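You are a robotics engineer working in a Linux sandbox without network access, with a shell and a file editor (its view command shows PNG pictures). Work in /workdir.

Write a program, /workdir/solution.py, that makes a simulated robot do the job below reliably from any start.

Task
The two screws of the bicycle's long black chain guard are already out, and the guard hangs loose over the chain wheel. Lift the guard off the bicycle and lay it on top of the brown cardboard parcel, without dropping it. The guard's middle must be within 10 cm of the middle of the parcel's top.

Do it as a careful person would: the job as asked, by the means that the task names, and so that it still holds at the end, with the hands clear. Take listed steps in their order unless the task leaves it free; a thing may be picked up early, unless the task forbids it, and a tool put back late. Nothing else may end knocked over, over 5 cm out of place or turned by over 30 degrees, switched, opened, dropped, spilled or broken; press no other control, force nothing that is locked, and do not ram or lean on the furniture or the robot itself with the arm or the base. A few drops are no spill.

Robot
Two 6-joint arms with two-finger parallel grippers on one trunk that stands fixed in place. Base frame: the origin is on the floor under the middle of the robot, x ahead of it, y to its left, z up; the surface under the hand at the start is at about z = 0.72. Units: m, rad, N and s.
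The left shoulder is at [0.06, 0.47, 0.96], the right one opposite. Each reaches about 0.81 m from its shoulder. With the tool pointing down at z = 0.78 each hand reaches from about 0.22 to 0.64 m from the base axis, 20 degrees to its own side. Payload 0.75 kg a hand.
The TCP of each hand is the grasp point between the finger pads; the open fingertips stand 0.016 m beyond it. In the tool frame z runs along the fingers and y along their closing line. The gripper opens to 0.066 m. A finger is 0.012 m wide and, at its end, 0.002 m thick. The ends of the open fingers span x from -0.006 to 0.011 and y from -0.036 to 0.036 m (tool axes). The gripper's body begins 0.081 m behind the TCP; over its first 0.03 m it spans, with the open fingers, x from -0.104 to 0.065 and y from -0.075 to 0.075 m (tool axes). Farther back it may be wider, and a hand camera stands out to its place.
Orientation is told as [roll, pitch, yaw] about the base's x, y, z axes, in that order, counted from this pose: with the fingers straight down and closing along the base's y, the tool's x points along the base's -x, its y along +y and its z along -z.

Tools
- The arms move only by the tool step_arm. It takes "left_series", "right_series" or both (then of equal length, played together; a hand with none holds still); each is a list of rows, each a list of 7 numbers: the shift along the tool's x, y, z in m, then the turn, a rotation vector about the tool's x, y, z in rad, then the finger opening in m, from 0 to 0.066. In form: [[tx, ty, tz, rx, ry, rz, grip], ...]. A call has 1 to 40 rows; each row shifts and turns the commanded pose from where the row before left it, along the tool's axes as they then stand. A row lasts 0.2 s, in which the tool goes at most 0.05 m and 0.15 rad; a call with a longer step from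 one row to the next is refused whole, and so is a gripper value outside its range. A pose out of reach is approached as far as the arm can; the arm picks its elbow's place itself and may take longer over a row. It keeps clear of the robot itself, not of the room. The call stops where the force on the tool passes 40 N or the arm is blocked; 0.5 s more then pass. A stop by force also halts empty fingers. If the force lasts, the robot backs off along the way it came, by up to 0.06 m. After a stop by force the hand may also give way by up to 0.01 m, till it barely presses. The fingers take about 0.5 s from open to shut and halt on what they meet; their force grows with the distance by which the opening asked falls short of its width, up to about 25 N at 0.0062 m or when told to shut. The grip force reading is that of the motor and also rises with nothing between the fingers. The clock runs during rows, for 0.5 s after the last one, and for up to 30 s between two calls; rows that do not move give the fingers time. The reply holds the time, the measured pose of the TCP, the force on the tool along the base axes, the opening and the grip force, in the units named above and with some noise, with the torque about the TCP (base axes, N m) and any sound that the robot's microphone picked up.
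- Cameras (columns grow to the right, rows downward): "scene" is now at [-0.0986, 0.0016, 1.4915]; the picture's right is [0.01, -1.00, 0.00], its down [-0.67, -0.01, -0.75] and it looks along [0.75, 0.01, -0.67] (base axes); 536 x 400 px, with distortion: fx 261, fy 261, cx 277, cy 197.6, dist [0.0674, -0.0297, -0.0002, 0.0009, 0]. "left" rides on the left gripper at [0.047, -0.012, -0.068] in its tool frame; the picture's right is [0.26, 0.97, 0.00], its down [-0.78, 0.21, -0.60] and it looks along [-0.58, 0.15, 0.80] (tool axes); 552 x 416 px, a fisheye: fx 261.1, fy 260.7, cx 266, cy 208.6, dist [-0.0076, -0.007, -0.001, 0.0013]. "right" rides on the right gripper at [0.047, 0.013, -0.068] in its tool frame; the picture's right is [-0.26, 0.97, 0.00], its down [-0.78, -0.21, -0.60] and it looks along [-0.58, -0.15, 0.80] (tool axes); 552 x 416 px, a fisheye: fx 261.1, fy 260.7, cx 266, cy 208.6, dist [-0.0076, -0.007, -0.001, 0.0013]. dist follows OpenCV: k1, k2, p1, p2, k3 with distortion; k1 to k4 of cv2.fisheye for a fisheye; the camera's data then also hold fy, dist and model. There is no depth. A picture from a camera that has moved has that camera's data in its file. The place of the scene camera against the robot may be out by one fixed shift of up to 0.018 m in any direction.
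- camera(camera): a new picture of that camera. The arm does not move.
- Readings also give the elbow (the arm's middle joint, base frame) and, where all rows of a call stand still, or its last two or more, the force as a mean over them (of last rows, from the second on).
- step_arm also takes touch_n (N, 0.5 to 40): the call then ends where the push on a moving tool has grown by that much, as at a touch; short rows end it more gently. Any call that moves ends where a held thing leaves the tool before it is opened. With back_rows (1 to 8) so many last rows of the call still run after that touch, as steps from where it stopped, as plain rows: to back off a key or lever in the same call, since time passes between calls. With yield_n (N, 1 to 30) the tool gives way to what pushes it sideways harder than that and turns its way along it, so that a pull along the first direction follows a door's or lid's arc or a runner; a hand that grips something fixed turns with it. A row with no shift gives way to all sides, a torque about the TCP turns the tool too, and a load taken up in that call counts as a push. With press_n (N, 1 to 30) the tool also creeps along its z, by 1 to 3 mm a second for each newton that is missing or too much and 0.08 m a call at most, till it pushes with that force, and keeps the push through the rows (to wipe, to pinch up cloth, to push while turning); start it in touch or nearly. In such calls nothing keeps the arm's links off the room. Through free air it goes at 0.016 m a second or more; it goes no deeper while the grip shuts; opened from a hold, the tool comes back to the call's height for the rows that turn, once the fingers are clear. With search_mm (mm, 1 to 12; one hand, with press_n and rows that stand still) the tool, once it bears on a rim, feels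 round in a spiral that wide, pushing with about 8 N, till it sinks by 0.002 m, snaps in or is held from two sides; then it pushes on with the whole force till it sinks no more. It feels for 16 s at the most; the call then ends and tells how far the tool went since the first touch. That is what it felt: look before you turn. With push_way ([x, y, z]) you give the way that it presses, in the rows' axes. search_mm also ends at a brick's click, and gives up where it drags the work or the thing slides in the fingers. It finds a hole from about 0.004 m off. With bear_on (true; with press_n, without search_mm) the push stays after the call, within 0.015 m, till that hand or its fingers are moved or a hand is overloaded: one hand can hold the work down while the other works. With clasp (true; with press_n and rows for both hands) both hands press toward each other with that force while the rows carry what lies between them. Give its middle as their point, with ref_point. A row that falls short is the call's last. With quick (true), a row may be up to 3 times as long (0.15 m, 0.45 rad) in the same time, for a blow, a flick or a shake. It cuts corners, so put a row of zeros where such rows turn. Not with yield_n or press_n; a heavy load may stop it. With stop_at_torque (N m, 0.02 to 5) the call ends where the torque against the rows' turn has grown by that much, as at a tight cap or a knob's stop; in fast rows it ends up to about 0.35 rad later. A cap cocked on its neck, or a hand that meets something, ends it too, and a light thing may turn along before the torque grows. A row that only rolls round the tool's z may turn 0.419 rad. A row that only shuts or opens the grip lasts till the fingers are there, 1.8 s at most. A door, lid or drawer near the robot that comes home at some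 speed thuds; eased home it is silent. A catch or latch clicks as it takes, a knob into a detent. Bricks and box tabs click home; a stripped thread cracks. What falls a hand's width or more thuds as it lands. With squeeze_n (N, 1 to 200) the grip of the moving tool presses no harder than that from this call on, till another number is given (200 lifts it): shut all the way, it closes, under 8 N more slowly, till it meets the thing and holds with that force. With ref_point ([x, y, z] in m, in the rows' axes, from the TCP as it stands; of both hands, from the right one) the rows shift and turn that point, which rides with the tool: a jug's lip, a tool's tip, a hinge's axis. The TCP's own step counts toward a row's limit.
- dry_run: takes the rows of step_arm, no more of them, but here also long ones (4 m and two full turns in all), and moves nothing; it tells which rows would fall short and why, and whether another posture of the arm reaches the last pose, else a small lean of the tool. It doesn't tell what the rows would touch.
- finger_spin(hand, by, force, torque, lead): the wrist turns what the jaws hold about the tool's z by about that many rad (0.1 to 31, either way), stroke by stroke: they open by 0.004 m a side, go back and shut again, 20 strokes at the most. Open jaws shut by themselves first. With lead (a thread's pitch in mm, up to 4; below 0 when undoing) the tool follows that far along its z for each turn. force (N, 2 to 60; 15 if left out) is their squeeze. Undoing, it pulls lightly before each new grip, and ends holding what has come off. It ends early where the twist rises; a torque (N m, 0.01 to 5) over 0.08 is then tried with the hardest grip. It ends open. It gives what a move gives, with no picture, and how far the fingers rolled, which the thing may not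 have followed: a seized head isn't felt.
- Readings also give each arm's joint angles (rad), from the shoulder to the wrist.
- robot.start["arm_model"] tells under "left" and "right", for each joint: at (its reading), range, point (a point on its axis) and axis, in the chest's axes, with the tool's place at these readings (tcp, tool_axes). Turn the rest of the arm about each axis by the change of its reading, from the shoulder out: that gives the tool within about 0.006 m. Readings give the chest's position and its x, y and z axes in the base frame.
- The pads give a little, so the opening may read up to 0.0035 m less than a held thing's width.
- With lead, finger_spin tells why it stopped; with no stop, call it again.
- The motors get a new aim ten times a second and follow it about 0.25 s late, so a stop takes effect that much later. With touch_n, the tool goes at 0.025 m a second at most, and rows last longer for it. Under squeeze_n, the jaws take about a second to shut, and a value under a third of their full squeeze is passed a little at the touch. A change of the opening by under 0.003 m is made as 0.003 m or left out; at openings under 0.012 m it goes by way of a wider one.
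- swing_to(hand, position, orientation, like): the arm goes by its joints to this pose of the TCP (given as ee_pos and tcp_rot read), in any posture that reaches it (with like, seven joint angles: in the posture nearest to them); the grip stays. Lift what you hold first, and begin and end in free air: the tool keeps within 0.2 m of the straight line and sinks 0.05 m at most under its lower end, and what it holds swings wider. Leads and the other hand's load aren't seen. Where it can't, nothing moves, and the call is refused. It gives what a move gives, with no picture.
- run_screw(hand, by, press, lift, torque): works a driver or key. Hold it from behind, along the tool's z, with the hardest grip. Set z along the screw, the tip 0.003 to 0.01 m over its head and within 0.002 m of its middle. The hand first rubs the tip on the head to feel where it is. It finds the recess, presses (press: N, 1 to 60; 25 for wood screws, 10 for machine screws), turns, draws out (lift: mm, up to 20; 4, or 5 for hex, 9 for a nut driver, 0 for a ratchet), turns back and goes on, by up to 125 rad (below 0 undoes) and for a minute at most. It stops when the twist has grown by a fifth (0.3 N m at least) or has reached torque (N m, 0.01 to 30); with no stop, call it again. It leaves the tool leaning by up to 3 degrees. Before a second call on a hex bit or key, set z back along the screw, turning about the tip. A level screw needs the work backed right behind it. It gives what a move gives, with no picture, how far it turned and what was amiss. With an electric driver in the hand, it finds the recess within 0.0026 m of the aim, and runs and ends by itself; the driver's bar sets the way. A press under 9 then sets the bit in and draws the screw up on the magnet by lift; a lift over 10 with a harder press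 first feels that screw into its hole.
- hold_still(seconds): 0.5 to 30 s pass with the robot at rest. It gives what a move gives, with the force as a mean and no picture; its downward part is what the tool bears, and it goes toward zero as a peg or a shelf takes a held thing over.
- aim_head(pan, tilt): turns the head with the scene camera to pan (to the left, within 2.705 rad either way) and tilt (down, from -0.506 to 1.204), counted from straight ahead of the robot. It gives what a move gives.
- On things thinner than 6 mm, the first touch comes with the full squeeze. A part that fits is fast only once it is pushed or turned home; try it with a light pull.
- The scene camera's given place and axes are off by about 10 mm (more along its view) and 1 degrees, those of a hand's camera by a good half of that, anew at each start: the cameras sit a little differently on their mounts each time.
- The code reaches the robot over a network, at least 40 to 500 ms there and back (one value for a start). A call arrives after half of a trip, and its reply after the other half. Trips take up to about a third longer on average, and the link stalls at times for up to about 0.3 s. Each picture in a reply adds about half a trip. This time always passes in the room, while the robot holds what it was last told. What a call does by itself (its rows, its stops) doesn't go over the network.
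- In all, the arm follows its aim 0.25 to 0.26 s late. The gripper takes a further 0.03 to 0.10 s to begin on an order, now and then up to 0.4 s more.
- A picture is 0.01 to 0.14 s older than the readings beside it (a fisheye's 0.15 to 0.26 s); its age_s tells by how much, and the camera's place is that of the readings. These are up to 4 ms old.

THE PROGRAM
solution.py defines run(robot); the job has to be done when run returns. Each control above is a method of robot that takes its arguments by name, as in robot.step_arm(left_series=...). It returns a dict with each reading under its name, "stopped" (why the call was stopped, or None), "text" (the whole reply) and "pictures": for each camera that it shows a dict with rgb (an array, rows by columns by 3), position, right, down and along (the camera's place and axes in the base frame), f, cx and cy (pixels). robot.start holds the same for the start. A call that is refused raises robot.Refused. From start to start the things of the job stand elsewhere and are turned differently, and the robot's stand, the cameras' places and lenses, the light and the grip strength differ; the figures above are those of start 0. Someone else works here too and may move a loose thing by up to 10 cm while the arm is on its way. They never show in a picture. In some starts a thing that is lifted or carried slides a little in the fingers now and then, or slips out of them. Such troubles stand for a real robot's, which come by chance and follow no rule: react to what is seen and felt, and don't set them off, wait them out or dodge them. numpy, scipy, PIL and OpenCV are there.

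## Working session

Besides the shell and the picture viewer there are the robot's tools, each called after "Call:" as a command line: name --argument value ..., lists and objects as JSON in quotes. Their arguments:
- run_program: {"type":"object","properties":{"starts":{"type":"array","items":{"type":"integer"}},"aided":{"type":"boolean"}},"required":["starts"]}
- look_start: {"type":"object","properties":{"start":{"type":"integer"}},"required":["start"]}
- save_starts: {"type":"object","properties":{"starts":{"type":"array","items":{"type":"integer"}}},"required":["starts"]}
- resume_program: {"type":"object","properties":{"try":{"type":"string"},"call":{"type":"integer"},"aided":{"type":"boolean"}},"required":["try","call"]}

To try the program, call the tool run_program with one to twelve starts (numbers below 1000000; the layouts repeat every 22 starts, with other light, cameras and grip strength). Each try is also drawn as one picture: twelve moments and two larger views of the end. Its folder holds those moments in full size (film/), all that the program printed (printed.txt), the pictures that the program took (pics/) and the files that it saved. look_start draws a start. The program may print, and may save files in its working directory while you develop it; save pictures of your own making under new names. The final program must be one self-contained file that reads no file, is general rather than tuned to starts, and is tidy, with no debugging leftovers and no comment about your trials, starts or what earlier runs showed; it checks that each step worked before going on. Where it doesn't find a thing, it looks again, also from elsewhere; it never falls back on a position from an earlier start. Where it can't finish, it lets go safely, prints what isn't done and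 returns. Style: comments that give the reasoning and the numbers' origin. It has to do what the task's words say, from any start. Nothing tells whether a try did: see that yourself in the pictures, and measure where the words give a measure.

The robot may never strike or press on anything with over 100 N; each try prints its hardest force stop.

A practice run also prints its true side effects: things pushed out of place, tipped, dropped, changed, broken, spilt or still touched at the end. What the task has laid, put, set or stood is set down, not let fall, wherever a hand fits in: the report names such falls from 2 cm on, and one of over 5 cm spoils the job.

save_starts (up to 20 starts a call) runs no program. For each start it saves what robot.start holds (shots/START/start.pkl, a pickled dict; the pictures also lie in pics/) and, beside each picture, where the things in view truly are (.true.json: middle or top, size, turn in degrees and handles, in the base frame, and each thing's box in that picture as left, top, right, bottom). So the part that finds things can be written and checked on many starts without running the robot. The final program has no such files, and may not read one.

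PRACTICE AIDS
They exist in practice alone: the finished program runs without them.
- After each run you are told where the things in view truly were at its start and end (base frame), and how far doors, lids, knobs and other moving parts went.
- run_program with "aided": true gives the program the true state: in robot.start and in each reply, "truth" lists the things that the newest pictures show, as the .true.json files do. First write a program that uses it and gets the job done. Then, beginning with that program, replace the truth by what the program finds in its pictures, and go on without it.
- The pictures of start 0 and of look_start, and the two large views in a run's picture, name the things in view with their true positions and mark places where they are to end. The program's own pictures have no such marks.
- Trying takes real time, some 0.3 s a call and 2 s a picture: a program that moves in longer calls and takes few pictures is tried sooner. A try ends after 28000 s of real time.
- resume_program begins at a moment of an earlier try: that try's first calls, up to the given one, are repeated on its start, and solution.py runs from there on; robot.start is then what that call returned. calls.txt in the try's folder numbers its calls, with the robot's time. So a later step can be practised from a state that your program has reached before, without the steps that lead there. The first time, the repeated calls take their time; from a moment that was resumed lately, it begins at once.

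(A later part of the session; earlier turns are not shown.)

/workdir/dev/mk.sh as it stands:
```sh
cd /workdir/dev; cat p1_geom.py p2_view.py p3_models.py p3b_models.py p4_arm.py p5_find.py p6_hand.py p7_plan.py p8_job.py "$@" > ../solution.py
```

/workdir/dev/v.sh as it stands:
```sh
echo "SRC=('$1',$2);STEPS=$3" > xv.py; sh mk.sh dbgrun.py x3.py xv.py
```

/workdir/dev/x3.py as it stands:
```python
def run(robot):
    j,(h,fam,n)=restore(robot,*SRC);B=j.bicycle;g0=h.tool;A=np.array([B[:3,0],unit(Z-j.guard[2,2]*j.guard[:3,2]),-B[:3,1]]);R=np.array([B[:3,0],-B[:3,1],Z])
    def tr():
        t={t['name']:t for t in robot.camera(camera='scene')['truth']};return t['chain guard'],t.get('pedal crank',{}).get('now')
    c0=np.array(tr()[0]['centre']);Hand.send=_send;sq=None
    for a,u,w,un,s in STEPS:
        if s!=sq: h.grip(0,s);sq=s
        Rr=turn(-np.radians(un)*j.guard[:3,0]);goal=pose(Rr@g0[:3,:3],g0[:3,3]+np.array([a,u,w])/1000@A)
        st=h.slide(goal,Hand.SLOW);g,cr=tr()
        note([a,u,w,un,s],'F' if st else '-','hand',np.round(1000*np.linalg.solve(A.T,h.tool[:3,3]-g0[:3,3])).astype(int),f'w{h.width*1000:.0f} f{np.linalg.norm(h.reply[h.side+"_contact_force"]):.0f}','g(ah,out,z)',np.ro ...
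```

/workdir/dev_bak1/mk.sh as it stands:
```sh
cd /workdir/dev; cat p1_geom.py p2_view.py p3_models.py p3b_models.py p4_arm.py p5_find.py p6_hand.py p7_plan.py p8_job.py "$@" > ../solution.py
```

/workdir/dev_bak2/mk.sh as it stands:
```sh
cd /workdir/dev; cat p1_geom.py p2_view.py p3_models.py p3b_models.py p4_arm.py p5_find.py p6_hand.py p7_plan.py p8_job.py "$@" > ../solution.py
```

```bash
cd /workdir/runs; cat $(ls -d 051*)/dbg.txt
```

```text
#0 grip
[0, 0, 0, 0, 8] - hand [ 3 -1  2] w47 f12 g(ah,out,z) [ 0 -1  0] -92.0 106 [0.865, 1.178] -1.3
[0, 15, -6, 0, 8] - hand [4 7 2] w47 f37 g(ah,out,z) [ 0 -1  0] -92.0 106 [0.866, 1.179] -1.3
[3, 30, -6, 0, 8] - hand [10 27 -1] w46 f25 g(ah,out,z) [6 2 8] -90.0 99 [0.869, 1.192] -1.3
#4 grip
[12, 40, 8, 0, 15] F hand [18 43 11] w12 f8 g(ah,out,z) [11  3  9] -90.0 98 [0.863, 1.198] -1.3
[16, 50, 22, 0, 15] - hand [13 44 20] w0 f17 g(ah,out,z) [ 11   3 -12] -91.0 99 [0.823, 1.197] -1.3
[16, 55, 35, 0, 200] - hand [16 56 33] w0 f26 g(ah,out,z) [ 11   3 -12] -91.0 99 [0.823, 1.197] -1.3
[16, 60, 60, 0, 200] - hand [14 61 60] w0 f23 g(ah,out,z) [ 11   3 -12] -91.0 99 [0.823, 1.197] -1.3
```

```bash
cd /workdir/dev; sh v.sh 048_start290 20 "[(0,0,0,0,15),(2,15,-7,0,15),(6,30,-8,0,15),(12,42,0,0,15),(16,52,15,0,15),(16,55,35,0,200),(16,60,60,0,200)]"
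```

```text
(no output)
```

Call:
resume_program --try "048_start290" --call 20 --aided true

```text
start 290: the program ran to its end; ended at 64 s after 19 calls; force stops 2, the hardest at 40 N; side effects: chain guard is still touched; picture: runs/052_start290/film.png
truly, at the start (base frame, m): chain guard middle [0.605, 0.123, 1.022], turned -92.0 degrees; parcel middle [0.456, -0.118, 0.795], turned 30.0 degrees; stand catch middle [0.58, 0.531, 1.092], turned to -0.0 degrees (shut 0.0, open 90.0); rear sprocket middle [0.615, 0.497, 1.112], turned to -2.3 degrees (shut 0.0, open 360.0); rear wheel middle [0.662, 0.497, 1.112], turned to 0.0 degrees (shut 0.0, open 360.0); front wheel middle [0.622, -0.621, 1.063], turned to -0.6 degrees (shut 0.0, open 360.0); rear guard bracket middle [0.599, 0.237, 1.11], turned to 0.0 degrees (shut 0.0, open 0.0); front brake stirrup middle [0.639, -0.448, 1.407], slid to -0.0 (shut 0.0, open 0.004)
truly, at the end (base frame, m): chain guard middle [0.559, 0.109, 1.078], turned -94.0 degrees; parcel middle [0.456, -0.118, 0.795], turned 30.0 degrees; pedal crank middle [0.649, -0.003, 1.058], turned to -5.1 degrees (shut 0.0, open 360.0); rear brake stirrup middle [0.659, 0.142, 1.053], slid to -0.0 (shut 0.0, open 0.004); rear guard bracket middle [0.599, 0.237, 1.11], turned to -0.0 degrees (shut 0.0, open 0.0); lower bell crank middle [0.638, -0.066, 1.101], turned to -0.0 degrees (shut -1.0, open 5.0); front guard bracket middle [0.608, -0.1, 1.087], turned to 0.0 degrees (shut 0.0, open 0.0); right pedal middle [0.512, 0.123, 0.933], turned to 0.0 degrees (shut 0.0, open 360.0); long brake rod middle [0.639, -0.185, 1.269], slid to -0.0 (shut -0.001, open 0.005); bicycle middle [0.662, 0.224,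 1.34], turned -90.0 degrees; left pedal middle [0.811, -0.129, 1.184], turned to 0.0 degrees (shut 0.0, open 360.0); front wheel middle [0.621, -0.621, 1.062], turned to -0.6 degrees (shut 0.0, open 360.0); front brake stirrup middle [0.638, -0.448, 1.406], slid to -0.0 (shut 0.0, open 0.004); rear sprocket middle [0.615, 0.497, 1.112], turned to -12.2 degrees (shut 0.0, open 360.0); rear wheel middle [0.662, 0.497, 1.112], turned to 6.0 degrees (shut 0.0, open 360.0)
truly, parts that move: stand catch turns from 0 (shut) to 90 (open) degrees: -0 at the start, -0 to -0 on the way, -0 at the end; rear sprocket turns from 0 (shut) to 360 (open) degrees: -2.3 at the start, -12.2 to -1.5 on the way, -12.2 at the end; rear wheel turns from 0 (shut) to 360 (open) degrees: 0 at the start, 0 to 6 on the way, 6 at the end; front wheel turns from 0 (shut) to 360 (open) degrees: -0.6 at the start, -0.6 to -0.6 on the way, -0.6 at the end; rear guard bracket turns from 0 (shut) to 0 (open) degrees: 0 at the start, 0 to 0 on the way, -0 at the end; front brake stirrup slides from 0 (shut) to 4 (open) mm: -0 at the start, -0 to -0 on the way, -0 at the end; rear brake stirrup slides from 0 (shut) to 4 (open) mm: -0 at the start, -0 to -0 on the way, -0 at the end; pedal crank turns from 0 (shut) to 360 (open) degrees: -1 at the start, -5.1 to -0.6 on the way, -5.1 at the end
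```

```bash
cd /workdir/runs; cat $(ls -d 052*)/dbg.txt
```

```text
#0 grip
[0, 0, 0, 0, 15] - hand [ 3 -1  2] w46 f13 g(ah,out,z) [ 0 -1  0] -92.0 106 [0.865, 1.178] -1.4
[2, 15, -7, 0, 15] - hand [3 1 2] w46 f25 g(ah,out,z) [ 0 -1  0] -92.0 106 [0.865, 1.178] -1.7
[6, 30, -8, 0, 15] - hand [ 7 18 -2] w45 f36 g(ah,out,z) [ 4  1 12] -90.0 99 [0.879, 1.189] -1.3
[12, 42, 0, 0, 15] - hand [15 32 -1] w42 f18 g(ah,out,z) [10  2 25] -91.0 103 [0.9, 1.193] -0.6
[16, 52, 15, 0, 15] - hand [14 34 15] w35 f28 g(ah,out,z) [ 9  2 27] -95.0 118 [0.906, 1.192] -0.6
[16, 55, 35, 0, 200] - hand [18 52 36] w30 f23 g(ah,out,z) [16 20 47] -94.0 129 [0.915, 1.222] -5.1
[16, 60, 60, 0, 200] - hand [16 61 60] w30 f26 g(ah,out,z) [14 46 56] -94.0 129 [0.925, 1.232] -5.1
```

```bash
cd /workdir/dev; wc -l p*.py dbgrun.py x3.py; cat p8_job.py
```

```text
   83 p1_geom.py
  225 p2_view.py
  124 p3_models.py
  110 p3b_models.py
  205 p4_arm.py
  152 p5_find.py
  131 p6_hand.py
  176 p7_plan.py
  390 p8_job.py
   24 pl.py
   83 dbgrun.py
   10 x3.py
 1713 total


# ---------------------------------------------------------------- the job

class Job:
    """What is known of the scene, and the steps that change it."""

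    HEAD = np.array([-0.1, 0, 1.49])
    # How far a pose may be out (m, rad): as the head sees it, and as a hand camera last did.
    ROUGH, FINE = [0.018] * 3 + [0.05] * 3, [0.003] * 3 + [0.01] * 3

    # Room to leave on the way (m): the first covers the cameras' and the arm's 15 mm each.
    MARGINS = 0.033, 0.022, 0.012

    def __init__(self, robot):
        self.robot = robot
        self.hands = [Hand(robot, side) for side in HANDS]
        self.bicycle = self.parcel = self.guard = None
        self.crank = Bicycle.PEDAL
        self.holder = self.family = self.held = None    # who has the guard, how, and its pose there
        self.before = None                              # a picture with the guard still hanging
        self.offset = np.zeros(3)                       # the head camera's error, once it is known

    def other(self, hand):
        return self.hands[hand is self.hands[0]]

    def load(self, hand):
        balls = hand.arm.gripper(hand.width)
        return np.vstack([balls, GUARD.balls(self.held)]) if hand is self.holder else balls

    def bulk(self, hand):
        return np.column_stack(hand.arm.balls(hand.q, self.load(hand)))

    def room(self, hand=None, parcel=True):
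        """The obstacles for a hand; with no hand, only those that stay where they are."""
        balls = [BICYCLE.balls(self.bicycle, self.crank)]
        if hand:
            balls += [self.bulk(self.other(hand))] + ([] if self.holder else [GUARD.balls(self.guard)])
        return Room(np.vstack(balls), [PARCEL.box(self.parcel)] if parcel else [])

    def hangs(self):
        """Whether the guard is upright at the chain wheel."""
        there = inverse(self.bicycle @ Bicycle.HANGING) @ self.guard
        return not self.holder and np.linalg.norm(there[:3, 3]) < 0.08 and there[1, 1] > 0.8

    def laid(self):
        """Whether the guard lies on the parcel; 8 of the 10 cm allowed leave room for error."""
        there, eye = inverse(self.parcel) @ self.guard, apply(inverse(self.parcel), self.HEAD)
        # The head is least sure of distance, so the middle is taken 1 cm above the top instead.
        middle = eye + (there[:3, 3] - eye) * (0.01 - eye[2]) / (there[2, 3] - eye[2])
        return np.linalg.norm(middle[:2]) < 0.08 and abs(there[2, 3]) < 0.045 and abs(there[2, 2]) > 0.8

    # ---- looking

    def overview(self, towards=None):
        """A head-camera picture with the robot itself masked."""
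        if towards is not None:
            x, y, z = towards - self.HEAD
            self.robot.aim_head(pan=float(np.arctan2(y, x)), tilt=float(min(np.arctan2(-z, np.hypot(x, y)), 1.1)))
        view = View(self.robot.camera(camera="scene")["pictures"]["scene"])
        view.place = shifted(view.place, self.offset)
        for hand in self.hands:
            view.hide_balls(self.bulk(hand) + [0, 0, 0, 0.015])
        view.hide(np.array([[x, y, 0.9] for x in (0.02, 0.17) for y in np.linspace(-0.58, 0.58, 9)]), 3)
        return view

    def close_view(self, hand):
        view = hand.look()
        other = self.other(hand)
        view.hide_balls(np.column_stack(other.arm.balls(other.q, other.arm.gripper(other.width))) + [0, 0, 0, 0.004])
        return view

    def bicycle_moved(self, view):
        """Looks for the bicycle. Returns whether it is not where it was."""
        seen = find_bicycle(view, self.bicycle)
        if seen is self.bicycle:
            return False
        if self.guard is not None and self.hangs():
            self.guard = seen @ Bicycle.HANGING
        self.bicycle, self.before = seen, None
        return True

    def survey(self):
        """Finds the bicycle, the parcel and the loose guard, turning the head if need be."""
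        parcel, found = None, []
        first = None if self.guard is None else self.guard[:3, 3]
        for towards in (first, [0.55, 0, 0.9], [0.45, -0.4, 0.9], [0.45, 0.4, 0.9]):
            view = self.overview(None if towards is None else np.array(towards))
            self.bicycle_moved(view)
            parcel = find_parcel(view) if parcel is None else parcel
            if self.bicycle is not None and parcel is not None:
                found.append((*find_guard(view, self.bicycle, parcel, self.guard, self.before), view))
                if found[-1][0] > 1.38:
                    break
        score, guard, view = max(found, key=lambda find: find[0], default=(0, None, None))
        if score < 1.15:
            raise Setback("the bicycle, the parcel or the guard is not to be seen")
        self.parcel, self.guard = parcel, guard
        if not self.hangs():        # a falling guard can turn the crank
            view.hide_balls(GUARD.balls(guard) + [0, 0, 0, 0.015])
            self.crank = find_crank(view, self.bicycle, self.crank)
        else:
            self.before = view
        DBG.survey(self, view, score)

    def sight(self, hand, doubt, pivot):
        """Corrects the guard's pose by a hand-camera picture. Returns how far it was out."""
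        view, hangs = self.close_view(hand), self.hangs()
        seen, support = align(view, LIT_GUARD if hangs else GUARD, self.guard, doubt, pivot)
        DBG.fit('see', hand, view, seen, support, 'lit' if hangs else 'guard')
        if support < 0.6:
            return np.inf
        error, self.guard = apply(seen, pivot) - apply(self.guard, pivot), seen
        if hangs:       # the hand's measure is good to millimetres, the head's to centimetres
            self.offset, self.before.place = self.offset + error, shifted(self.before.place, error)
            self.bicycle = shifted(self.bicycle, apply(seen, pivot) - apply(self.bicycle @ Bicycle.HANGING, pivot))
        return np.linalg.norm(error)

    def check_hold(self):
        """Measures where the guard sits in the fingers. Returns the picture."""
        hand = self.holder
        view = self.close_view(hand)
        self.guard = hand.tool @ self.held
        if not hand.holds:
            self.holder = None
            raise Setback("the guard has left the hand")
        # It can slide along the pads and swing about the closing line, but hardly otherwise.
        pivot, line = inverse(self.held)[:3, 3], np.abs(self.held[1, :3])
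        doubt = np.r_[0.005 - 0.003 * line, 0.035 + 0.05 * line]
        seen, support = align(view, HELD_GUARD, self.guard, doubt, pivot)
        if support < 0.6:
            fits = [align(view, HELD_GUARD, hand.tool @ pose(turn(angle * Y)) @ self.held, 2 * doubt, pivot, swarm=800)
                    for angle in np.arange(-0.9, 1, 0.3)]
            seen, support = max(fits + [(seen, support + 0.1)], key=lambda fit: fit[1])
        DBG.fit('hold', hand, view, seen, support)
        if support > 0.6:
            self.guard, self.held = seen, inverse(hand.tool) @ seen
        return view

    # ---- moving

    def expect(self, stopped):
        if stopped:
            raise Setback("the arm stopped: " + stopped)

    def route(self, hand, joints):
        """A way round the obstacles to these joint angles, and paces that suit its width."""
        arm, room, load = hand.arm, self.room(hand), self.load(hand)
        for margin in () if np.isnan(joints).any() else self.MARGINS:
            way = find_way(arm, room, load, hand.q, joints, margin)
            if way is not None:
                most = Hand.STEADY if hand is self.holder else Hand.FAST
                return way[1:], np.interp(room.clearance(arm, way[1:], load), [0.015, 0.05], [Hand.SLOW, most])
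        raise Setback("there is no free way for the arm")

    def travel(self, hand, joints, watchful=False):
        """Takes a hand to these joint angles; if watchful, with an eye on the bicycle."""
        for attempt in range(4):
            start, (way, paces) = hand.tool, self.route(hand, joints)
            for leg in np.array_split(np.arange(len(way)), min(3, len(way)) if watchful else 1):
                stopped = hand.follow(way[leg], 1.5 * Hand.SLOW if attempt else paces[leg])
                if watchful and self.bicycle_moved(self.overview()):
                    raise Setback("the bicycle has been moved")
                if stopped:
                    break
            if not hand.dragged(stopped, start, attempt):
                break
        self.expect(stopped)

    def withdraw(self, hand):
        """Opens an empty hand, draws it back along its fingers and takes it out of the way."""
        if np.abs(hand.q - hand.home).max() > 0.1:
            if hand.opening == 0:
                hand.grip(self.family.opening)
            room, load = self.room(hand), self.load(hand)
            if room.clearance(hand.arm, hand.q, load) < 0.02:
                hand.slide(backed(hand.tool, 0.07), 2 * Hand.SLOW)
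            costs = tight(room.clearance(hand.arm, Arm.RESTS, load), 0, 0.06)
            hand.home = Arm.RESTS[(costs + np.abs(Arm.RESTS[:, :2] - [0, -0.34]).sum(1) / 4).argmin()]
            self.travel(hand, hand.home)

    def grasp(self, hand, family, number, doubt):
        """Closes in on the guard under the hand camera's eye and takes hold of it."""
        tool, (first, *later) = family.tools[number], family.looks[:, number]
        hand.grip(family.opening)
        self.travel(hand, hand.arm.solve(self.guard @ first), watchful=not self.holder)
        for _ in range(4):
            out = self.sight(hand, doubt, tool[:3, 3])
            if out < 0.012:
                break
            doubt = doubt if np.isinf(out) else np.multiply(self.FINE, 2)
            self.expect(hand.settle(backed(self.guard @ first, 0.02 * np.isinf(out))))
        else:
            raise Setback("the guard is not where the hand expected it")
        for look in later:
            self.expect(hand.settle(self.guard @ look))
            # Only beside the chain wheel is it so tight that each of these looks has to succeed.
            if self.sight(hand, self.FINE, tool[:3, 3]) > 0.012 and family is EDGE:
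                raise Setback("the guard is not where the hand expected it")
        self.expect(hand.settle(self.guard @ tool))
        self.family = family
        hand.grip(0, 15 if self.hangs() else 200)
        if not family.widths[0] < hand.width < family.widths[1]:
            raise Setback("the fingers missed the guard")
        self.holder, self.held = hand, family.held[number]

    def place(self, hand, family, held, width, start, haste=1):
        """The best way to lay the guard down from the posture `start`: (cost, tool pose)."""
        joints, costs = rate_places(hand.arm, self.room(parcel=False), self.parcel, family, held, width)
        costs = costs + haste * effort(start, joints)
        if not np.isfinite(costs).any():
            return np.inf, None
        return costs.min(), hand.arm.links(joints[costs.argmin()])[0]

    def relay(self, hand):
        """What it costs this hand to pass the guard on and have the other one lay it down."""
        other = self.other(hand)
        return 1.8 + self.place(other, BELLY, BELLY.held[BELLY.costs.argmin()], 0.003, other.q)[0]

    def parcel_moved(self):
        """Looks at the parcel again. Returns whether it is not where it was."""
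        view = self.overview(self.parcel[:3, 3])
        seen = find_parcel(view)
        DBG.fit('parcel', None, view, seen if seen is not None else self.parcel, seen is not None, 'parcel')
        if seen is None:
            return False
        moved, self.parcel = np.linalg.norm(seen[:2, 3] - self.parcel[:2, 3]) > 0.025, seen
        return moved

    # ---- the steps

    def pick(self):
        """Takes the guard with the hand that does it best, the way to the parcel counted in."""
        options, hangs, room = [], self.hangs(), self.room()
        out = unhooking(self.guard, self.bicycle) if hangs else [0.03 * Z]
        relays = {hand: self.relay(hand) for hand in self.hands}
        for hand, family in product(self.hands, [EDGE] if hangs else [FLANGE, BELLY]):
            tools = self.guard @ family.tools
            joints = hand.arm.solve(tools)
            stages = np.stack([*self.guard @ family.looks, tools, *(shifted(tools, by) for by in out)])
            costs = family.costs + 0.5 * effort(hand.q, joints) + rate_way_in(hand.arm, self.room(hand), stages, -0.008, 0.02)
            if not hangs:       # the fingertips need room too; the head's centimetre is allowed for
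                tips = room.gap(apply(tools, [[0.003, side * family.opening / 2, 0.017] for side in (1, -1)]))
                costs += tight(tips.min(1) + max(TABLE - apply(self.guard, GUARD.body)[:, 2].min(), 0), -0.008, 0.005)
            # Grasps that differ in posture are weighed for as long as one could still win.
            while costs.min() + 0.5 < min((option[0] for option in options), default=np.inf):
                number = costs.argmin()
                later, _ = self.place(hand, family, family.held[number], 0.03, joints[number])
                options.append((costs[number] + 0.5 * min(later, relays[hand], 20), hand, family, number))
                costs[np.abs(joints - joints[number]).max(1) < 0.25] = np.inf
        if not options:
            raise Setback("no hand can get at the guard")
        _, hand, family, number = min(options, key=lambda option: option[0])
        DBG.say('pick', hand.side, 'EFB'[[EDGE, FLANGE, BELLY].index(family)], number, np.round([o[0] for o in options], 1))
        self.grasp(hand, family, number, self.ROUGH)
        if hangs:
            self.unhook(hand)
        else:
            self.lift(hand)

    def lift(self, hand):
        """Raises a guard that was lying: straight up, or aslant where that gains room."""
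        self.expect(hand.slide(shifted(hand.tool, 0.03 * Z), Hand.SLOW))
        goals = shifted(hand.tool, [[x, y, 0.03] for x, y in product((0, -0.06, 0.06), repeat=2)])
        gaps = self.room(hand).clearance(hand.arm, hand.arm.solve(goals), self.load(hand))
        self.expect(hand.slide(goals[np.minimum(gaps, 0.035).argmax()], 2 * Hand.SLOW))

    def unhook(self, hand):
        """Lifts the guard off the bicycle, the tool keeping its attitude."""
        grasped = hand.tool
        *rising, ahead, top, away = shifted(grasped, unhooking(self.guard, self.bicycle))
        for goal in rising:     # the light grip lets the guard pivot while its nose is held down
            stopped = hand.slide(goal, Hand.SLOW)
            DBG.step(self, hand, goal, stopped)
        hand.grip(0)
        stopped = hand.slide(ahead, Hand.SLOW)
        DBG.step(self, hand, ahead, stopped)
        for more in np.outer([0, 0.008, 0.016], self.bicycle[:3, 0]):
            stopped = hand.slide(shifted(top, more), Hand.SLOW)
            DBG.step(self, hand, shifted(top, more), stopped)
            # Held by the bicycle it sits askew in the fingers; once free, they shut to its 30 mm.
            if hand.width < 0.033:
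                stopped = hand.slide(shifted(away, more), Hand.SLOW)
                DBG.step(self, hand, shifted(away, more), stopped)
                if not stopped:
                    return
                break
        hand.slide(rising[1], Hand.SLOW)
        hand.slide(grasped, Hand.SLOW)
        self.holder = None
        raise Setback("the guard did not come free")

    def hand_over(self):
        """Passes the guard in mid-air to the other hand, which takes it by the belly."""
        giver, taker, family = self.holder, self.other(self.holder), self.family
        cost, joints, number = best_meeting(giver, taker, self.room(), self.bicycle, self.held)
        if np.isinf(cost):
            raise Setback("the hands cannot meet")
        DBG.say('meet', round(cost, 1), number, np.round(giver.arm.links(joints)[0] @ self.held, 2)[:3].T.tolist())
        self.travel(giver, joints)
        self.check_hold()
        self.grasp(taker, BELLY, number, [0.012] * 3 + [0.08] * 3)
        giver.grip(family.opening)
        self.expect(giver.slide(backed(giver.tool, 0.07), 2 * Hand.SLOW))
        self.check_hold()
        self.withdraw(giver)

    def carry(self):
        """Brings the guard over the parcel; the other hand takes over if it does that far better."""
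        hand = self.holder
        cost, goal = self.place(hand, self.family, self.held, hand.width, hand.q)
        DBG.say('cost', round(cost, 1))
        if self.family is not BELLY and cost > self.relay(hand):
            self.hand_over()
            return self.carry()
        if goal is None:
            raise Setback("the parcel is out of reach")
        DBG.place(self, goal, cost)
        self.travel(hand, hand.arm.solve(shifted(goal, HOVER * Z)))

    def lay(self):
        """Carries the guard over the parcel, sets it down and slips the fingers out."""
        self.check_hold()
        self.parcel_moved()
        for _ in range(3):
            self.carry()
            if not self.parcel_moved():
                break
        hand, view = self.holder, self.check_hold()
        # Where guard and fingers leave an edge in sight, the hand camera places it more exactly.
        view.hide_balls(GUARD.balls(self.guard) + [0, 0, 0, 0.008])
        seen, support = align(view, PARCEL, self.parcel, [0.012, 0.012, 0.006, 0.04, 0.04, 0.05],
                              apply(inverse(self.parcel), hand.tool[:3, 3]))
        DBG.fit('parcel', hand, view, seen, support, 'parcel')
        self.parcel = seen if support > 0.6 else self.parcel
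        cost, goal = self.place(hand, self.family, self.held, hand.width, hand.q, haste=4)
        if goal is None:
            raise Setback("the parcel is out of reach")
        DBG.place(self, goal, cost)
        self.travel(hand, hand.arm.solve(shifted(goal, 0.04 * Z)))
        self.expect(hand.settle(shifted(goal, 0.025 * Z)))
        stopped = hand.slide(shifted(goal, -0.004 * Z), Hand.SLOW)
        DBG.step(self, hand, goal, stopped)
        self.guard, self.holder, hand.opening = hand.tool @ self.held, None, self.family.opening
        for goal in leaving(hand.tool, self.family, hand.width):
            stopped = hand.slide(goal, Hand.SLOW)
            DBG.step(self, hand, goal, stopped)
        hand.slide(shifted(hand.tool, 0.08 * Z), Hand.STEADY)
        DBG.step(self, hand, hand.tool, None)

    def advance(self):
        """One round from whatever state things are in. Returns whether the job is done."""
        if self.bicycle is not None:
            self.bicycle_moved(self.overview())
        for hand in self.hands:
            if hand is not self.holder:
                self.withdraw(hand)
        if not self.holder:
            self.survey()
            if self.laid():
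                return True
            self.pick()
        self.lay()
        return False

    def give_up(self):
        """Lowers a guard that is still held until it meets something, lets go and draws back."""
        hand, self.holder = self.holder, None
        if hand:
            hand.send(shifted(hand.aim, -np.outer(np.arange(0, hand.tool[2, 3] - TABLE, 0.01), Z)), touch_n=15)
            self.guard = hand.tool @ self.held
        for hand in self.hands:
            self.withdraw(hand)


def run(robot):
    job = Job(robot)
    for _ in range(DBG.ROUNDS):
        try:
            if job.advance():
                print("The guard lies on the parcel.")
                return
        except (Setback, robot.Refused) as why:
            print("Setback:", why)
            DBG.say("SETBACK", why)
    try:
        job.give_up()
    except (Setback, robot.Refused) as why:
        print("A hand stays where it is:", why)
    print("Not done: the guard was not seen lying on the parcel.")
```

```bash
cd /workdir/dev; cat p7_plan.py; cat x3.py; cat v.sh; cat dbgrun.py
```

```text
# ---------------------------------------------------------------- choosing grasps and places

def fingers_at(tip, way, line):
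    """Both tool poses whose fingers end at `tip`, point this way and close along this line."""
    # The middle of the fingers' ends lies at x = 0.003, z = 0.017 in the tool frame.
    return [pose(axes(way, side * np.asarray(line)), tip) @ pose(position=[-0.003, 0, -0.017])
            for side in (1, -1)]


class Grasps:
    """A family of grasps in the guard's frame. Rows: cost, tools before and after closing."""

    def __init__(self, opening, widths, rolls, side, looks, rows):
        self.opening, self.widths = opening, widths     # going in, and the range once it holds
        self.rolls = np.radians(rolls)                  # at which it lays the guard down
        costs, before, after = zip(*rows)
        self.costs, self.tools = np.repeat(costs, len(before[0])), np.concatenate(before)
        self.held = inverse(np.concatenate(after))
        # On its way in the tool stops to look, (aside, back) by so much: seen from one side of the
        # closing line, the part between the fingers is not edge on.
        line = self.tools[:, :3, 1] * np.sign(self.tools[:, :3, 1] @ side)[:, None]
        self.looks = np.stack([backed(shifted(self.tools, aside * line), back) for aside, back in looks])


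def edge_grasps():
    """One finger on the face and one on the flange's rim, from the flange's side.

    On the bicycle the only room for the inner finger is at x = 0.04, between the chain stay
    and the chain wheel, and only with the hand tilted well off the chain. The camera has to
    look towards the nose: the plain tail does not show where along the guard the hand is.
    """
    rows = []
    for tilt in np.radians([22, 25, 29, 33]):
        for lean in np.radians(np.arange(-60, 57, 4)):
            square = np.array([np.sin(lean), -np.cos(lean), 0])
            way = np.cos(tilt) * square - np.sin(tilt) * Z
            line = -np.cos(tilt) * Z - np.sin(tilt) * np.minimum(square, 0)
            # The inner finger passes the rim at 7 mm and reaches 17 mm beyond it.
            depth = 0.017 / np.cos(lean) ** 0.3
            tip = [0.04, Guard.TOP, Guard.RIM] + axes(way, line) @ [0, -0.022, depth]
            rows.append((((tilt - 0.44) / 0.15) ** 2 + ((lean - 0.2) / 0.8) ** 2, fingers_at(tip, way, line)[:1],
                         fingers_at([0.04, Guard.TOP, 0] + depth * square, square, -Z)[:1]))
    return Grasps(0.058, (0.024, 0.048), [25, 30, 35, 40], Z, [(0.06, 0.1), (0, 0.055), (0, 0.022)], rows)


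def flange_grasps():
    """The flange pinched from the hollow side, 20 of its 30 mm deep."""
    rows = []
    for x in np.arange(-0.02, 0.08, 0.015):
        for lean in np.radians(np.arange(-48, 49, 12)):
            tools = fingers_at([x, Guard.TOP - 0.001, Guard.RIM + 0.02], [np.tan(lean), 0, 1], Y)
            rows.append((((x - Guard.WEIGHT[0]) / 0.05) ** 2 + (lean / 0.9) ** 2, tools, tools))
    return Grasps(0.034, (0.0012, 0.008), [180], Y, [(0.045, 0.11), (0, 0.04)], rows)


def belly_grasps():
    """The plate pinched from its free edge, opposite a hand with the edge grasp.

    In mid-air the fingers go on square and 27 mm deep. Face up on the counter the plate is only
    30 mm above it: the hand has to dip 38 degrees, and gets 20 mm between its fingers.
    """
    rows, edge = [], np.array([Guard.WEIGHT[0], -0.013, Guard.FACE])
    for dip, depth, aside in ((0, 0.027, 0), (np.radians(38), 0.02, 0.006)):
        dipped = pose(about(X, -dip), edge) @ pose(position=aside * Z - edge)
        for lean in np.radians(np.arange(-40, 41, 10)):
            tools = fingers_at(edge + depth * Y, [np.tan(lean), 1, 0], Z)[:1]
            rows.append(((lean / 0.7) ** 2 + dip, dipped @ tools, tools))
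    return Grasps(0.04, (0.0012, 0.02), [210, 220, 230], Z, [(0.06, 0.11), (0.015, 0.05)], rows)


EDGE, FLANGE, BELLY = edge_grasps(), flange_grasps(), belly_grasps()
HOVER = 0.06                        # from here the hand camera sees guard and parcel together


def tight(gap, least, ample):
    """A cost for clearance: none from `ample` on, 2 at `least`, and endless below that."""
    return np.where(gap < least, np.inf, 2 * np.clip((ample - gap) / (ample - least), 0, 1) ** 2)


def effort(start, joints):
    """A cost for the way between two postures."""
    return 0.2 * np.nan_to_num(np.abs(joints - start).sum(-1), nan=np.inf)


def unhooking(guard, bicycle):
    """Shifts of the hand that take the guard off the bicycle, counted from the grasp.

    The plate hangs 20 mm deep behind the crank arm, so it rises in its own plane before it
    comes away. The front bracket holds the nose down until the guard has slid some 15 mm
    forward, and it can only do that once its middle is off the crank's boss.
    """
    ahead, up, away = bicycle[:3, 0], unit(Z - guard[2, 2] * guard[:3, 2]), -bicycle[:3, 1]
    return np.array([[0, 15, 0], [0, 30, 0], [12, 45, 0], [15, 60, 0], [15, 60, 55]]) / 1000 @ [ahead, up, away]


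def rate_way_in(arm, room, stages, least, ample):
    """The cost of going through these stages (a stack of tool poses each) without a stumble."""
    q = arm.solve(stages)
    smooth = np.abs(np.diff(q, axis=0)).max((0, -1)) < 0.9
    q[:, ~smooth] = np.nan
    return 2 * arm.strain(q).max(0) + tight(room.clearance(arm, q, Arm.BODY).min(0), least, ample)


def resting_poses(family, held, opening):
    """Poses of the guard, in the parcel's frame, at which it or a finger just meets the top.

    Face down it lies flat. Face up it rests like a roof on rim and belly, 22 degrees aslant;
    a hand at the flange needs more slant, for its rail to clear the box. The cost is mainly
    the distance from the middle, and how far the guard still has to sink when it is let go.
    """
    fingers = apply(inverse(held), np.vstack(Fingers(opening).hulls()))
    points, spots, poses, costs = np.vstack([GUARD.body, fingers]), np.arange(-0.06, 0.061, 0.02), [], []
    for roll in family.rolls:
        T = standing(spots, spots, np.radians(np.arange(0, 360, 12)), pose(about(X, roll)))
        at = apply(T, points)
        T[:, 2, 3] = -np.where((np.abs(at[..., :2]) < Parcel.HALF).all(-1), at[..., 2], 1).min(1)
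        weight, middle = apply(T, Guard.WEIGHT), T[:, :3, 3]
        if roll > np.pi / 2:        # it will turn flat about the flange's corner
            middle = apply(T, [0, Guard.TOP, Guard.FACE]) - Guard.TOP * unit(T[:, :3, 1] * [1, 1, 0])
        off = np.linalg.norm(middle[:, :2], axis=1)
        good = (off < 0.061) & (np.abs(weight) < [*Parcel.HALF - 0.04, 0.032]).all(1)
        poses.append(T[good])
        costs.append(((off / 0.04) ** 2 + (weight[:, 2] / 0.025) ** 2 + 0.5 * T[:, 1, 0] ** 2)[good])
    return np.concatenate(poses), np.concatenate(costs)


def leaving(tool, family, width):
    """Tool poses on the way out from a guard that has been laid down; the fingers open first.

    Held from the side, the guard lies on the lower pad, which would drag it along. So that
    finger stays put while the other opens, tips up to 50 degrees, steeper than the guard can
    cling, and then slides out level.
    """
    if family is FLANGE:
        return np.stack([tool, backed(tool, 0.02), backed(tool, 0.05)])
    up = tool[..., :3, 1] * np.sign(tool[..., 2:3, 1])
    tip = apply(tool, np.array([0.003, 0, 0.017])) - width / 2 * up
    opened = shifted(tool, (family.opening - width) / 2 * up)
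    R = turn(unit(np.cross(Z, up)) * (np.radians(50) - np.arccos(up[..., 2:])))
    tipped = pose(R, tip - (R @ tip[..., None])[..., 0]) @ opened
    return np.stack([opened, tipped, shifted(tipped, -0.035 * unit(up * [1, 1, 0]))])


def rate_places(arm, room, parcel, family, held, opening):
    """Joint angles that lay the guard on the parcel, and their costs. The room lacks the parcel."""
    poses, costs = resting_poses(family, held, opening)
    tools = parcel @ poses @ inverse(held)
    q = arm.solve(np.concatenate([[shifted(tools, HOVER * Z), tools], leaving(tools, family, opening)]))
    body = (box_gap(apply(tools, Arm.BODY[:, :3]), *PARCEL.box(parcel)) - Arm.BODY[:, 3]).min(1)
    costs = costs + 2 * arm.strain(q).max(0) + tight(body, 0, 0.015)
    good = np.isfinite(costs) & (np.abs(np.diff(q, axis=0)).max((0, 2)) < 0.9)
    gap = np.minimum(room.clearance(arm, q[:2, good], np.vstack([Arm.BODY, GUARD.balls(held)])).min(0),
                     room.clearance(arm, q[-1, good], Arm.BODY))
    return q[1, good], costs[good] + tight(gap, 0.01, 0.05)


def best_meeting(giver, taker, room, bicycle, held):
    """Where to pass the guard in mid-air: (cost, the giver's joints, the taker's grasp)."""
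    chance, count = np.random.default_rng(0), 12000
    guards = pose(Rotation.random(count, chance).as_matrix(),
                  chance.uniform([0.25, -0.25, 1.0], [0.5, 0.25, 1.35], (count, 3)))
    tools = guards @ inverse(held)
    q = giver.arm.solve(np.stack([tools, backed(tools, 0.07)]))
    # Over the counter, which ends some 0.4 m from the bicycle, rather than over the floor.
    outside = np.maximum(-apply(inverse(bicycle), guards[:, :3, 3])[:, 1] - 0.27, 0)
    costs = 2 * giver.arm.strain(q).max(0) + effort(giver.q, q[0]) + (outside / 0.1) ** 2
    good = np.argsort(costs)[:600]
    gap = room.clearance(giver.arm, q[0, good], np.vstack([Arm.BODY, GUARD.balls(held)]))
    square = np.abs(BELLY.tools[:, 2, 2]) < 0.01
    stages = guards[good, None] @ np.stack([*BELLY.looks, BELLY.tools])[:, None, square]
    costs = ((costs[good] + tight(gap, 0.035, 0.08))[:, None] + BELLY.costs[square]
             + effort(taker.q, taker.arm.solve(stages[-1])) + rate_way_in(taker.arm, room, stages, 0.035, 0.08))
    best, number = np.unravel_index(costs.argmin(), costs.shape)
    return costs.min(), q[0, good[best]], number
def run(robot):
    j,(h,fam,n)=restore(robot,*SRC);B=j.bicycle;g0=h.tool;A=np.array([B[:3,0],unit(Z-j.guard[2,2]*j.guard[:3,2]),-B[:3,1]]);R=np.array([B[:3,0],-B[:3,1],Z])
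    def tr():
        t={t['name']:t for t in robot.camera(camera='scene')['truth']};return t['chain guard'],t.get('pedal crank',{}).get('now')
    c0=np.array(tr()[0]['centre']);Hand.send=_send;sq=None
    for a,u,w,un,s in STEPS:
        if s!=sq: h.grip(0,s);sq=s
        Rr=turn(-np.radians(un)*j.guard[:3,0]);goal=pose(Rr@g0[:3,:3],g0[:3,3]+np.array([a,u,w])/1000@A)
        st=h.slide(goal,Hand.SLOW);g,cr=tr()
        note([a,u,w,un,s],'F' if st else '-','hand',np.round(1000*np.linalg.solve(A.T,h.tool[:3,3]-g0[:3,3])).astype(int),f'w{h.width*1000:.0f} f{np.linalg.norm(h.reply[h.side+"_contact_force"]):.0f}','g(ah,out,z)',np.round(1000*R@(g['centre']-c0)).astype(int),g['yaw'],g['tilt'],g['foot_top_z'],cr)
echo "SRC=('$1',$2);STEPS=$3" > xv.py; sh mk.sh dbgrun.py x3.py xv.py
import pickle
def note(*a):
    with open('dbg.txt','a') as f: print(*a,file=f)
class DBG:
    LOG=[];ROUNDS=3
    @staticmethod
    def survey(job,v,score):
        DBG.LOG.append(('survey',v.lens,v.place,v.usable,job.guard,'guard'));pickle.dump(DBG.LOG,open('log.pkl','wb'))
        note(f'[{len(DBG.LOG)-1}] survey',np.round(1000*job.guard[:3,3]).astype(int),np.round(1000*job.parcel[:2,3]).astype(int),f's{score:.2f} z{job.guard[2,2]:.2f} cr{np.degrees(job.crank):.0f}')
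    @staticmethod
    def say(*a): note(*[str(x)[:110] for x in a])
    @staticmethod
    def fit(tag,hand,v,N,s,m='guard'):
        DBG.LOG.append((tag,v.lens,v.place,v.usable,N,m));pickle.dump(DBG.LOG,open('log.pkl','wb'))
        o=f'[{len(DBG.LOG)-1}] {tag} {s:.2f}'
        if m!='parcel' and hand:
            I=inverse(hand.tool)@N;T=inverse(I)
            o+=f' '+','.join(f'{1000*x:.0f}' for x in T[:3,3])+(' z'+','.join(f'{100*x:.0f}' for x in T[:3,2]) if tag=='hold' else '')
        else: o+=f' {np.round(N[:3,3],3)} tilt{np.degrees(np.arccos(min(N[2,2],1))):.0f}'
        note(o)
    @staticmethod
    def place(job,T,c):
        g=inverse(job.parcel)@T@job.held;note(f'place c{c:.1f} at{np.round(1000*g[:3,3]).astype(int)} roll{np.degrees(np.arccos(np.clip(g[2,2],-1,1))):.0f} yaw{np.degrees(np.arctan2(g[1,0],g[0,0])):.0f}')
    @staticmethod
    def truth(job):
        if 'truth' in job.robot.start:
            g={t['name']:t for t in job.robot.camera(camera='scene')['truth']}.get('chain guard',{});note('   truth',g.get('centre'),g.get('yaw'),g.get('tilt'),g.get('foot_top_z'))
    @staticmethod
    def variant(V):
        import os,re
        k=int(re.findall(r'start(\d+)',os.getcwd())[-1])//22;note('variant',V[k%len(V)]);return V[k%len(V)]
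    @staticmethod
    def step(job,hand,goal,stopped):
        o=f" {stopped[:60] if stopped else ''}{np.round(1000*(hand.tool[:3,3]-goal[:3,3])).astype(int)} {np.round(np.degrees(turn_of(hand.tool[:3,:3]@goal[:3,:3].T))).astype(int)} w{hand.width*1000:.0f}"
        if 'truth' in job.robot.start:
            t={t['name']:t for t in job.robot.camera(camera='scene')['truth']};g=t.get('chain guard')
            if g: o+=f" {np.round(1000*np.array(g['centre'])).astype(int)} {g['yaw']:.0f} {g['tilt']} {g['foot_top_z']} cr{t.get('pedal crank',{}).get('now')}"
        note(o)
    @staticmethod
    def way(arm,room,load,path,band,spare,margin):
        f=lambda p:'/'.join(f'{1000*x:.0f}' for x in np.percentile(room.clearance(arm,p,load),[0,15,50]))
        if margin<.03 or spare<-.005: note(f'way m{margin} {f(path)} -> {f(band)} sp{1000*spare:.0f}')
_send=Hand.send
def _s(self,aims,**o):
    r=_send(self,aims,**o);e=np.linalg.norm(self.tool[:3,3]-aims[-1][:3,3])
    if r or e>.06:
        t=self.reply['text'];f=self.reply[self.side+'_contact_force']
        note(f"  ! t{self.reply['t']:.0f} n{len(aims)} {(r or '')[11:17]}{' F' if r and 'force' in r else (r or '')[28:60]} e{1000*e:.0f} p{np.round(1000*self.tool[:3,3]).astype(int)} q{np.round(self.q,2).tolist()} f{np.round(f).astype(int)}",)
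    return r
Hand.send=_s
class Counting:
    def __init__(s,r): s.r=r;s.n=0;s.start=r.start;s.Refused=r.Refused
    def __getattr__(s,k):
        def f(**a):
            s.n+=1;return getattr(s.r,k)(**a)
        return f
SNAPS=[];JOB=[]
def snap(tag):
    j=JOB[0];F=[EDGE,FLANGE,BELLY,None]
    SNAPS.append(dict(tag=tag,call=j.robot.n,hands=[{k:getattr(h,k) for k in 'aim opening home bias slack mount stated'.split()} for h in j.hands],
        job={k:getattr(j,k) for k in 'bicycle parcel guard crank held offset'.split()},family=F.index(j.family),holder=j.hands.index(j.holder) if j.holder else None,
        before=j.before and (j.before.lens,j.before.place,j.before.usable),args=ARGS[:]))
    pickle.dump(SNAPS,open('snaps.pkl','wb'));note(f'#{j.robot.n} {tag}')
ARGS=[]
def _wrap(cls,name,when=lambda *a,**k:True):
    f=getattr(cls,name)
    def g(self,*a,**k):
        if name=='grasp': ARGS[:]=[self.hands.index(a[0]),[EDGE,FLANGE,BELLY].index(a[1]),a[2]]
        elif when(*a,**k): snap(name)
        return f(self,*a,**k)
    setattr(cls,name,g)
_wrap(Hand,'grip',lambda o,s=200:o==0 and s<100);_wrap(Job,'hand_over');_wrap(Job,'lay');_wrap(Job,'grasp')
_init=Job.__init__
def _i(self,robot): JOB[:]=[self];_init(self,Counting(robot))
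Job.__init__=_i
def restore(robot,run,call):
    s=[s for s in pickle.load(open(f'/workdir/runs/{run}/snaps.pkl','rb')) if s['call']==call][0];F=[EDGE,FLANGE,BELLY,None]
    j=Job.__new__(Job);JOB[:]=[j];j.robot=Counting(robot);j.hands=[];rep=robot.hold_still(seconds=.5) if 'left_ee_pos' not in robot.start else robot.start
    for side,d in zip(HANDS,s['hands']):
        h=Hand.__new__(Hand);h.robot,h.side,h.arm=j.robot,side,Arm(side);h.__dict__.update(d);h.read(rep);j.hands.append(h)
    j.__dict__.update(s['job']);j.family=F[s['family']];j.holder=None if s['holder'] is None else j.hands[s['holder']];j.before=None
    if s['before']: j.before=View(s['before'][0]);j.before.place,j.before.usable=s['before'][1:]
    a=s['args'];return j,(a and (j.hands[a[0]],F[a[1]],a[2]))
```

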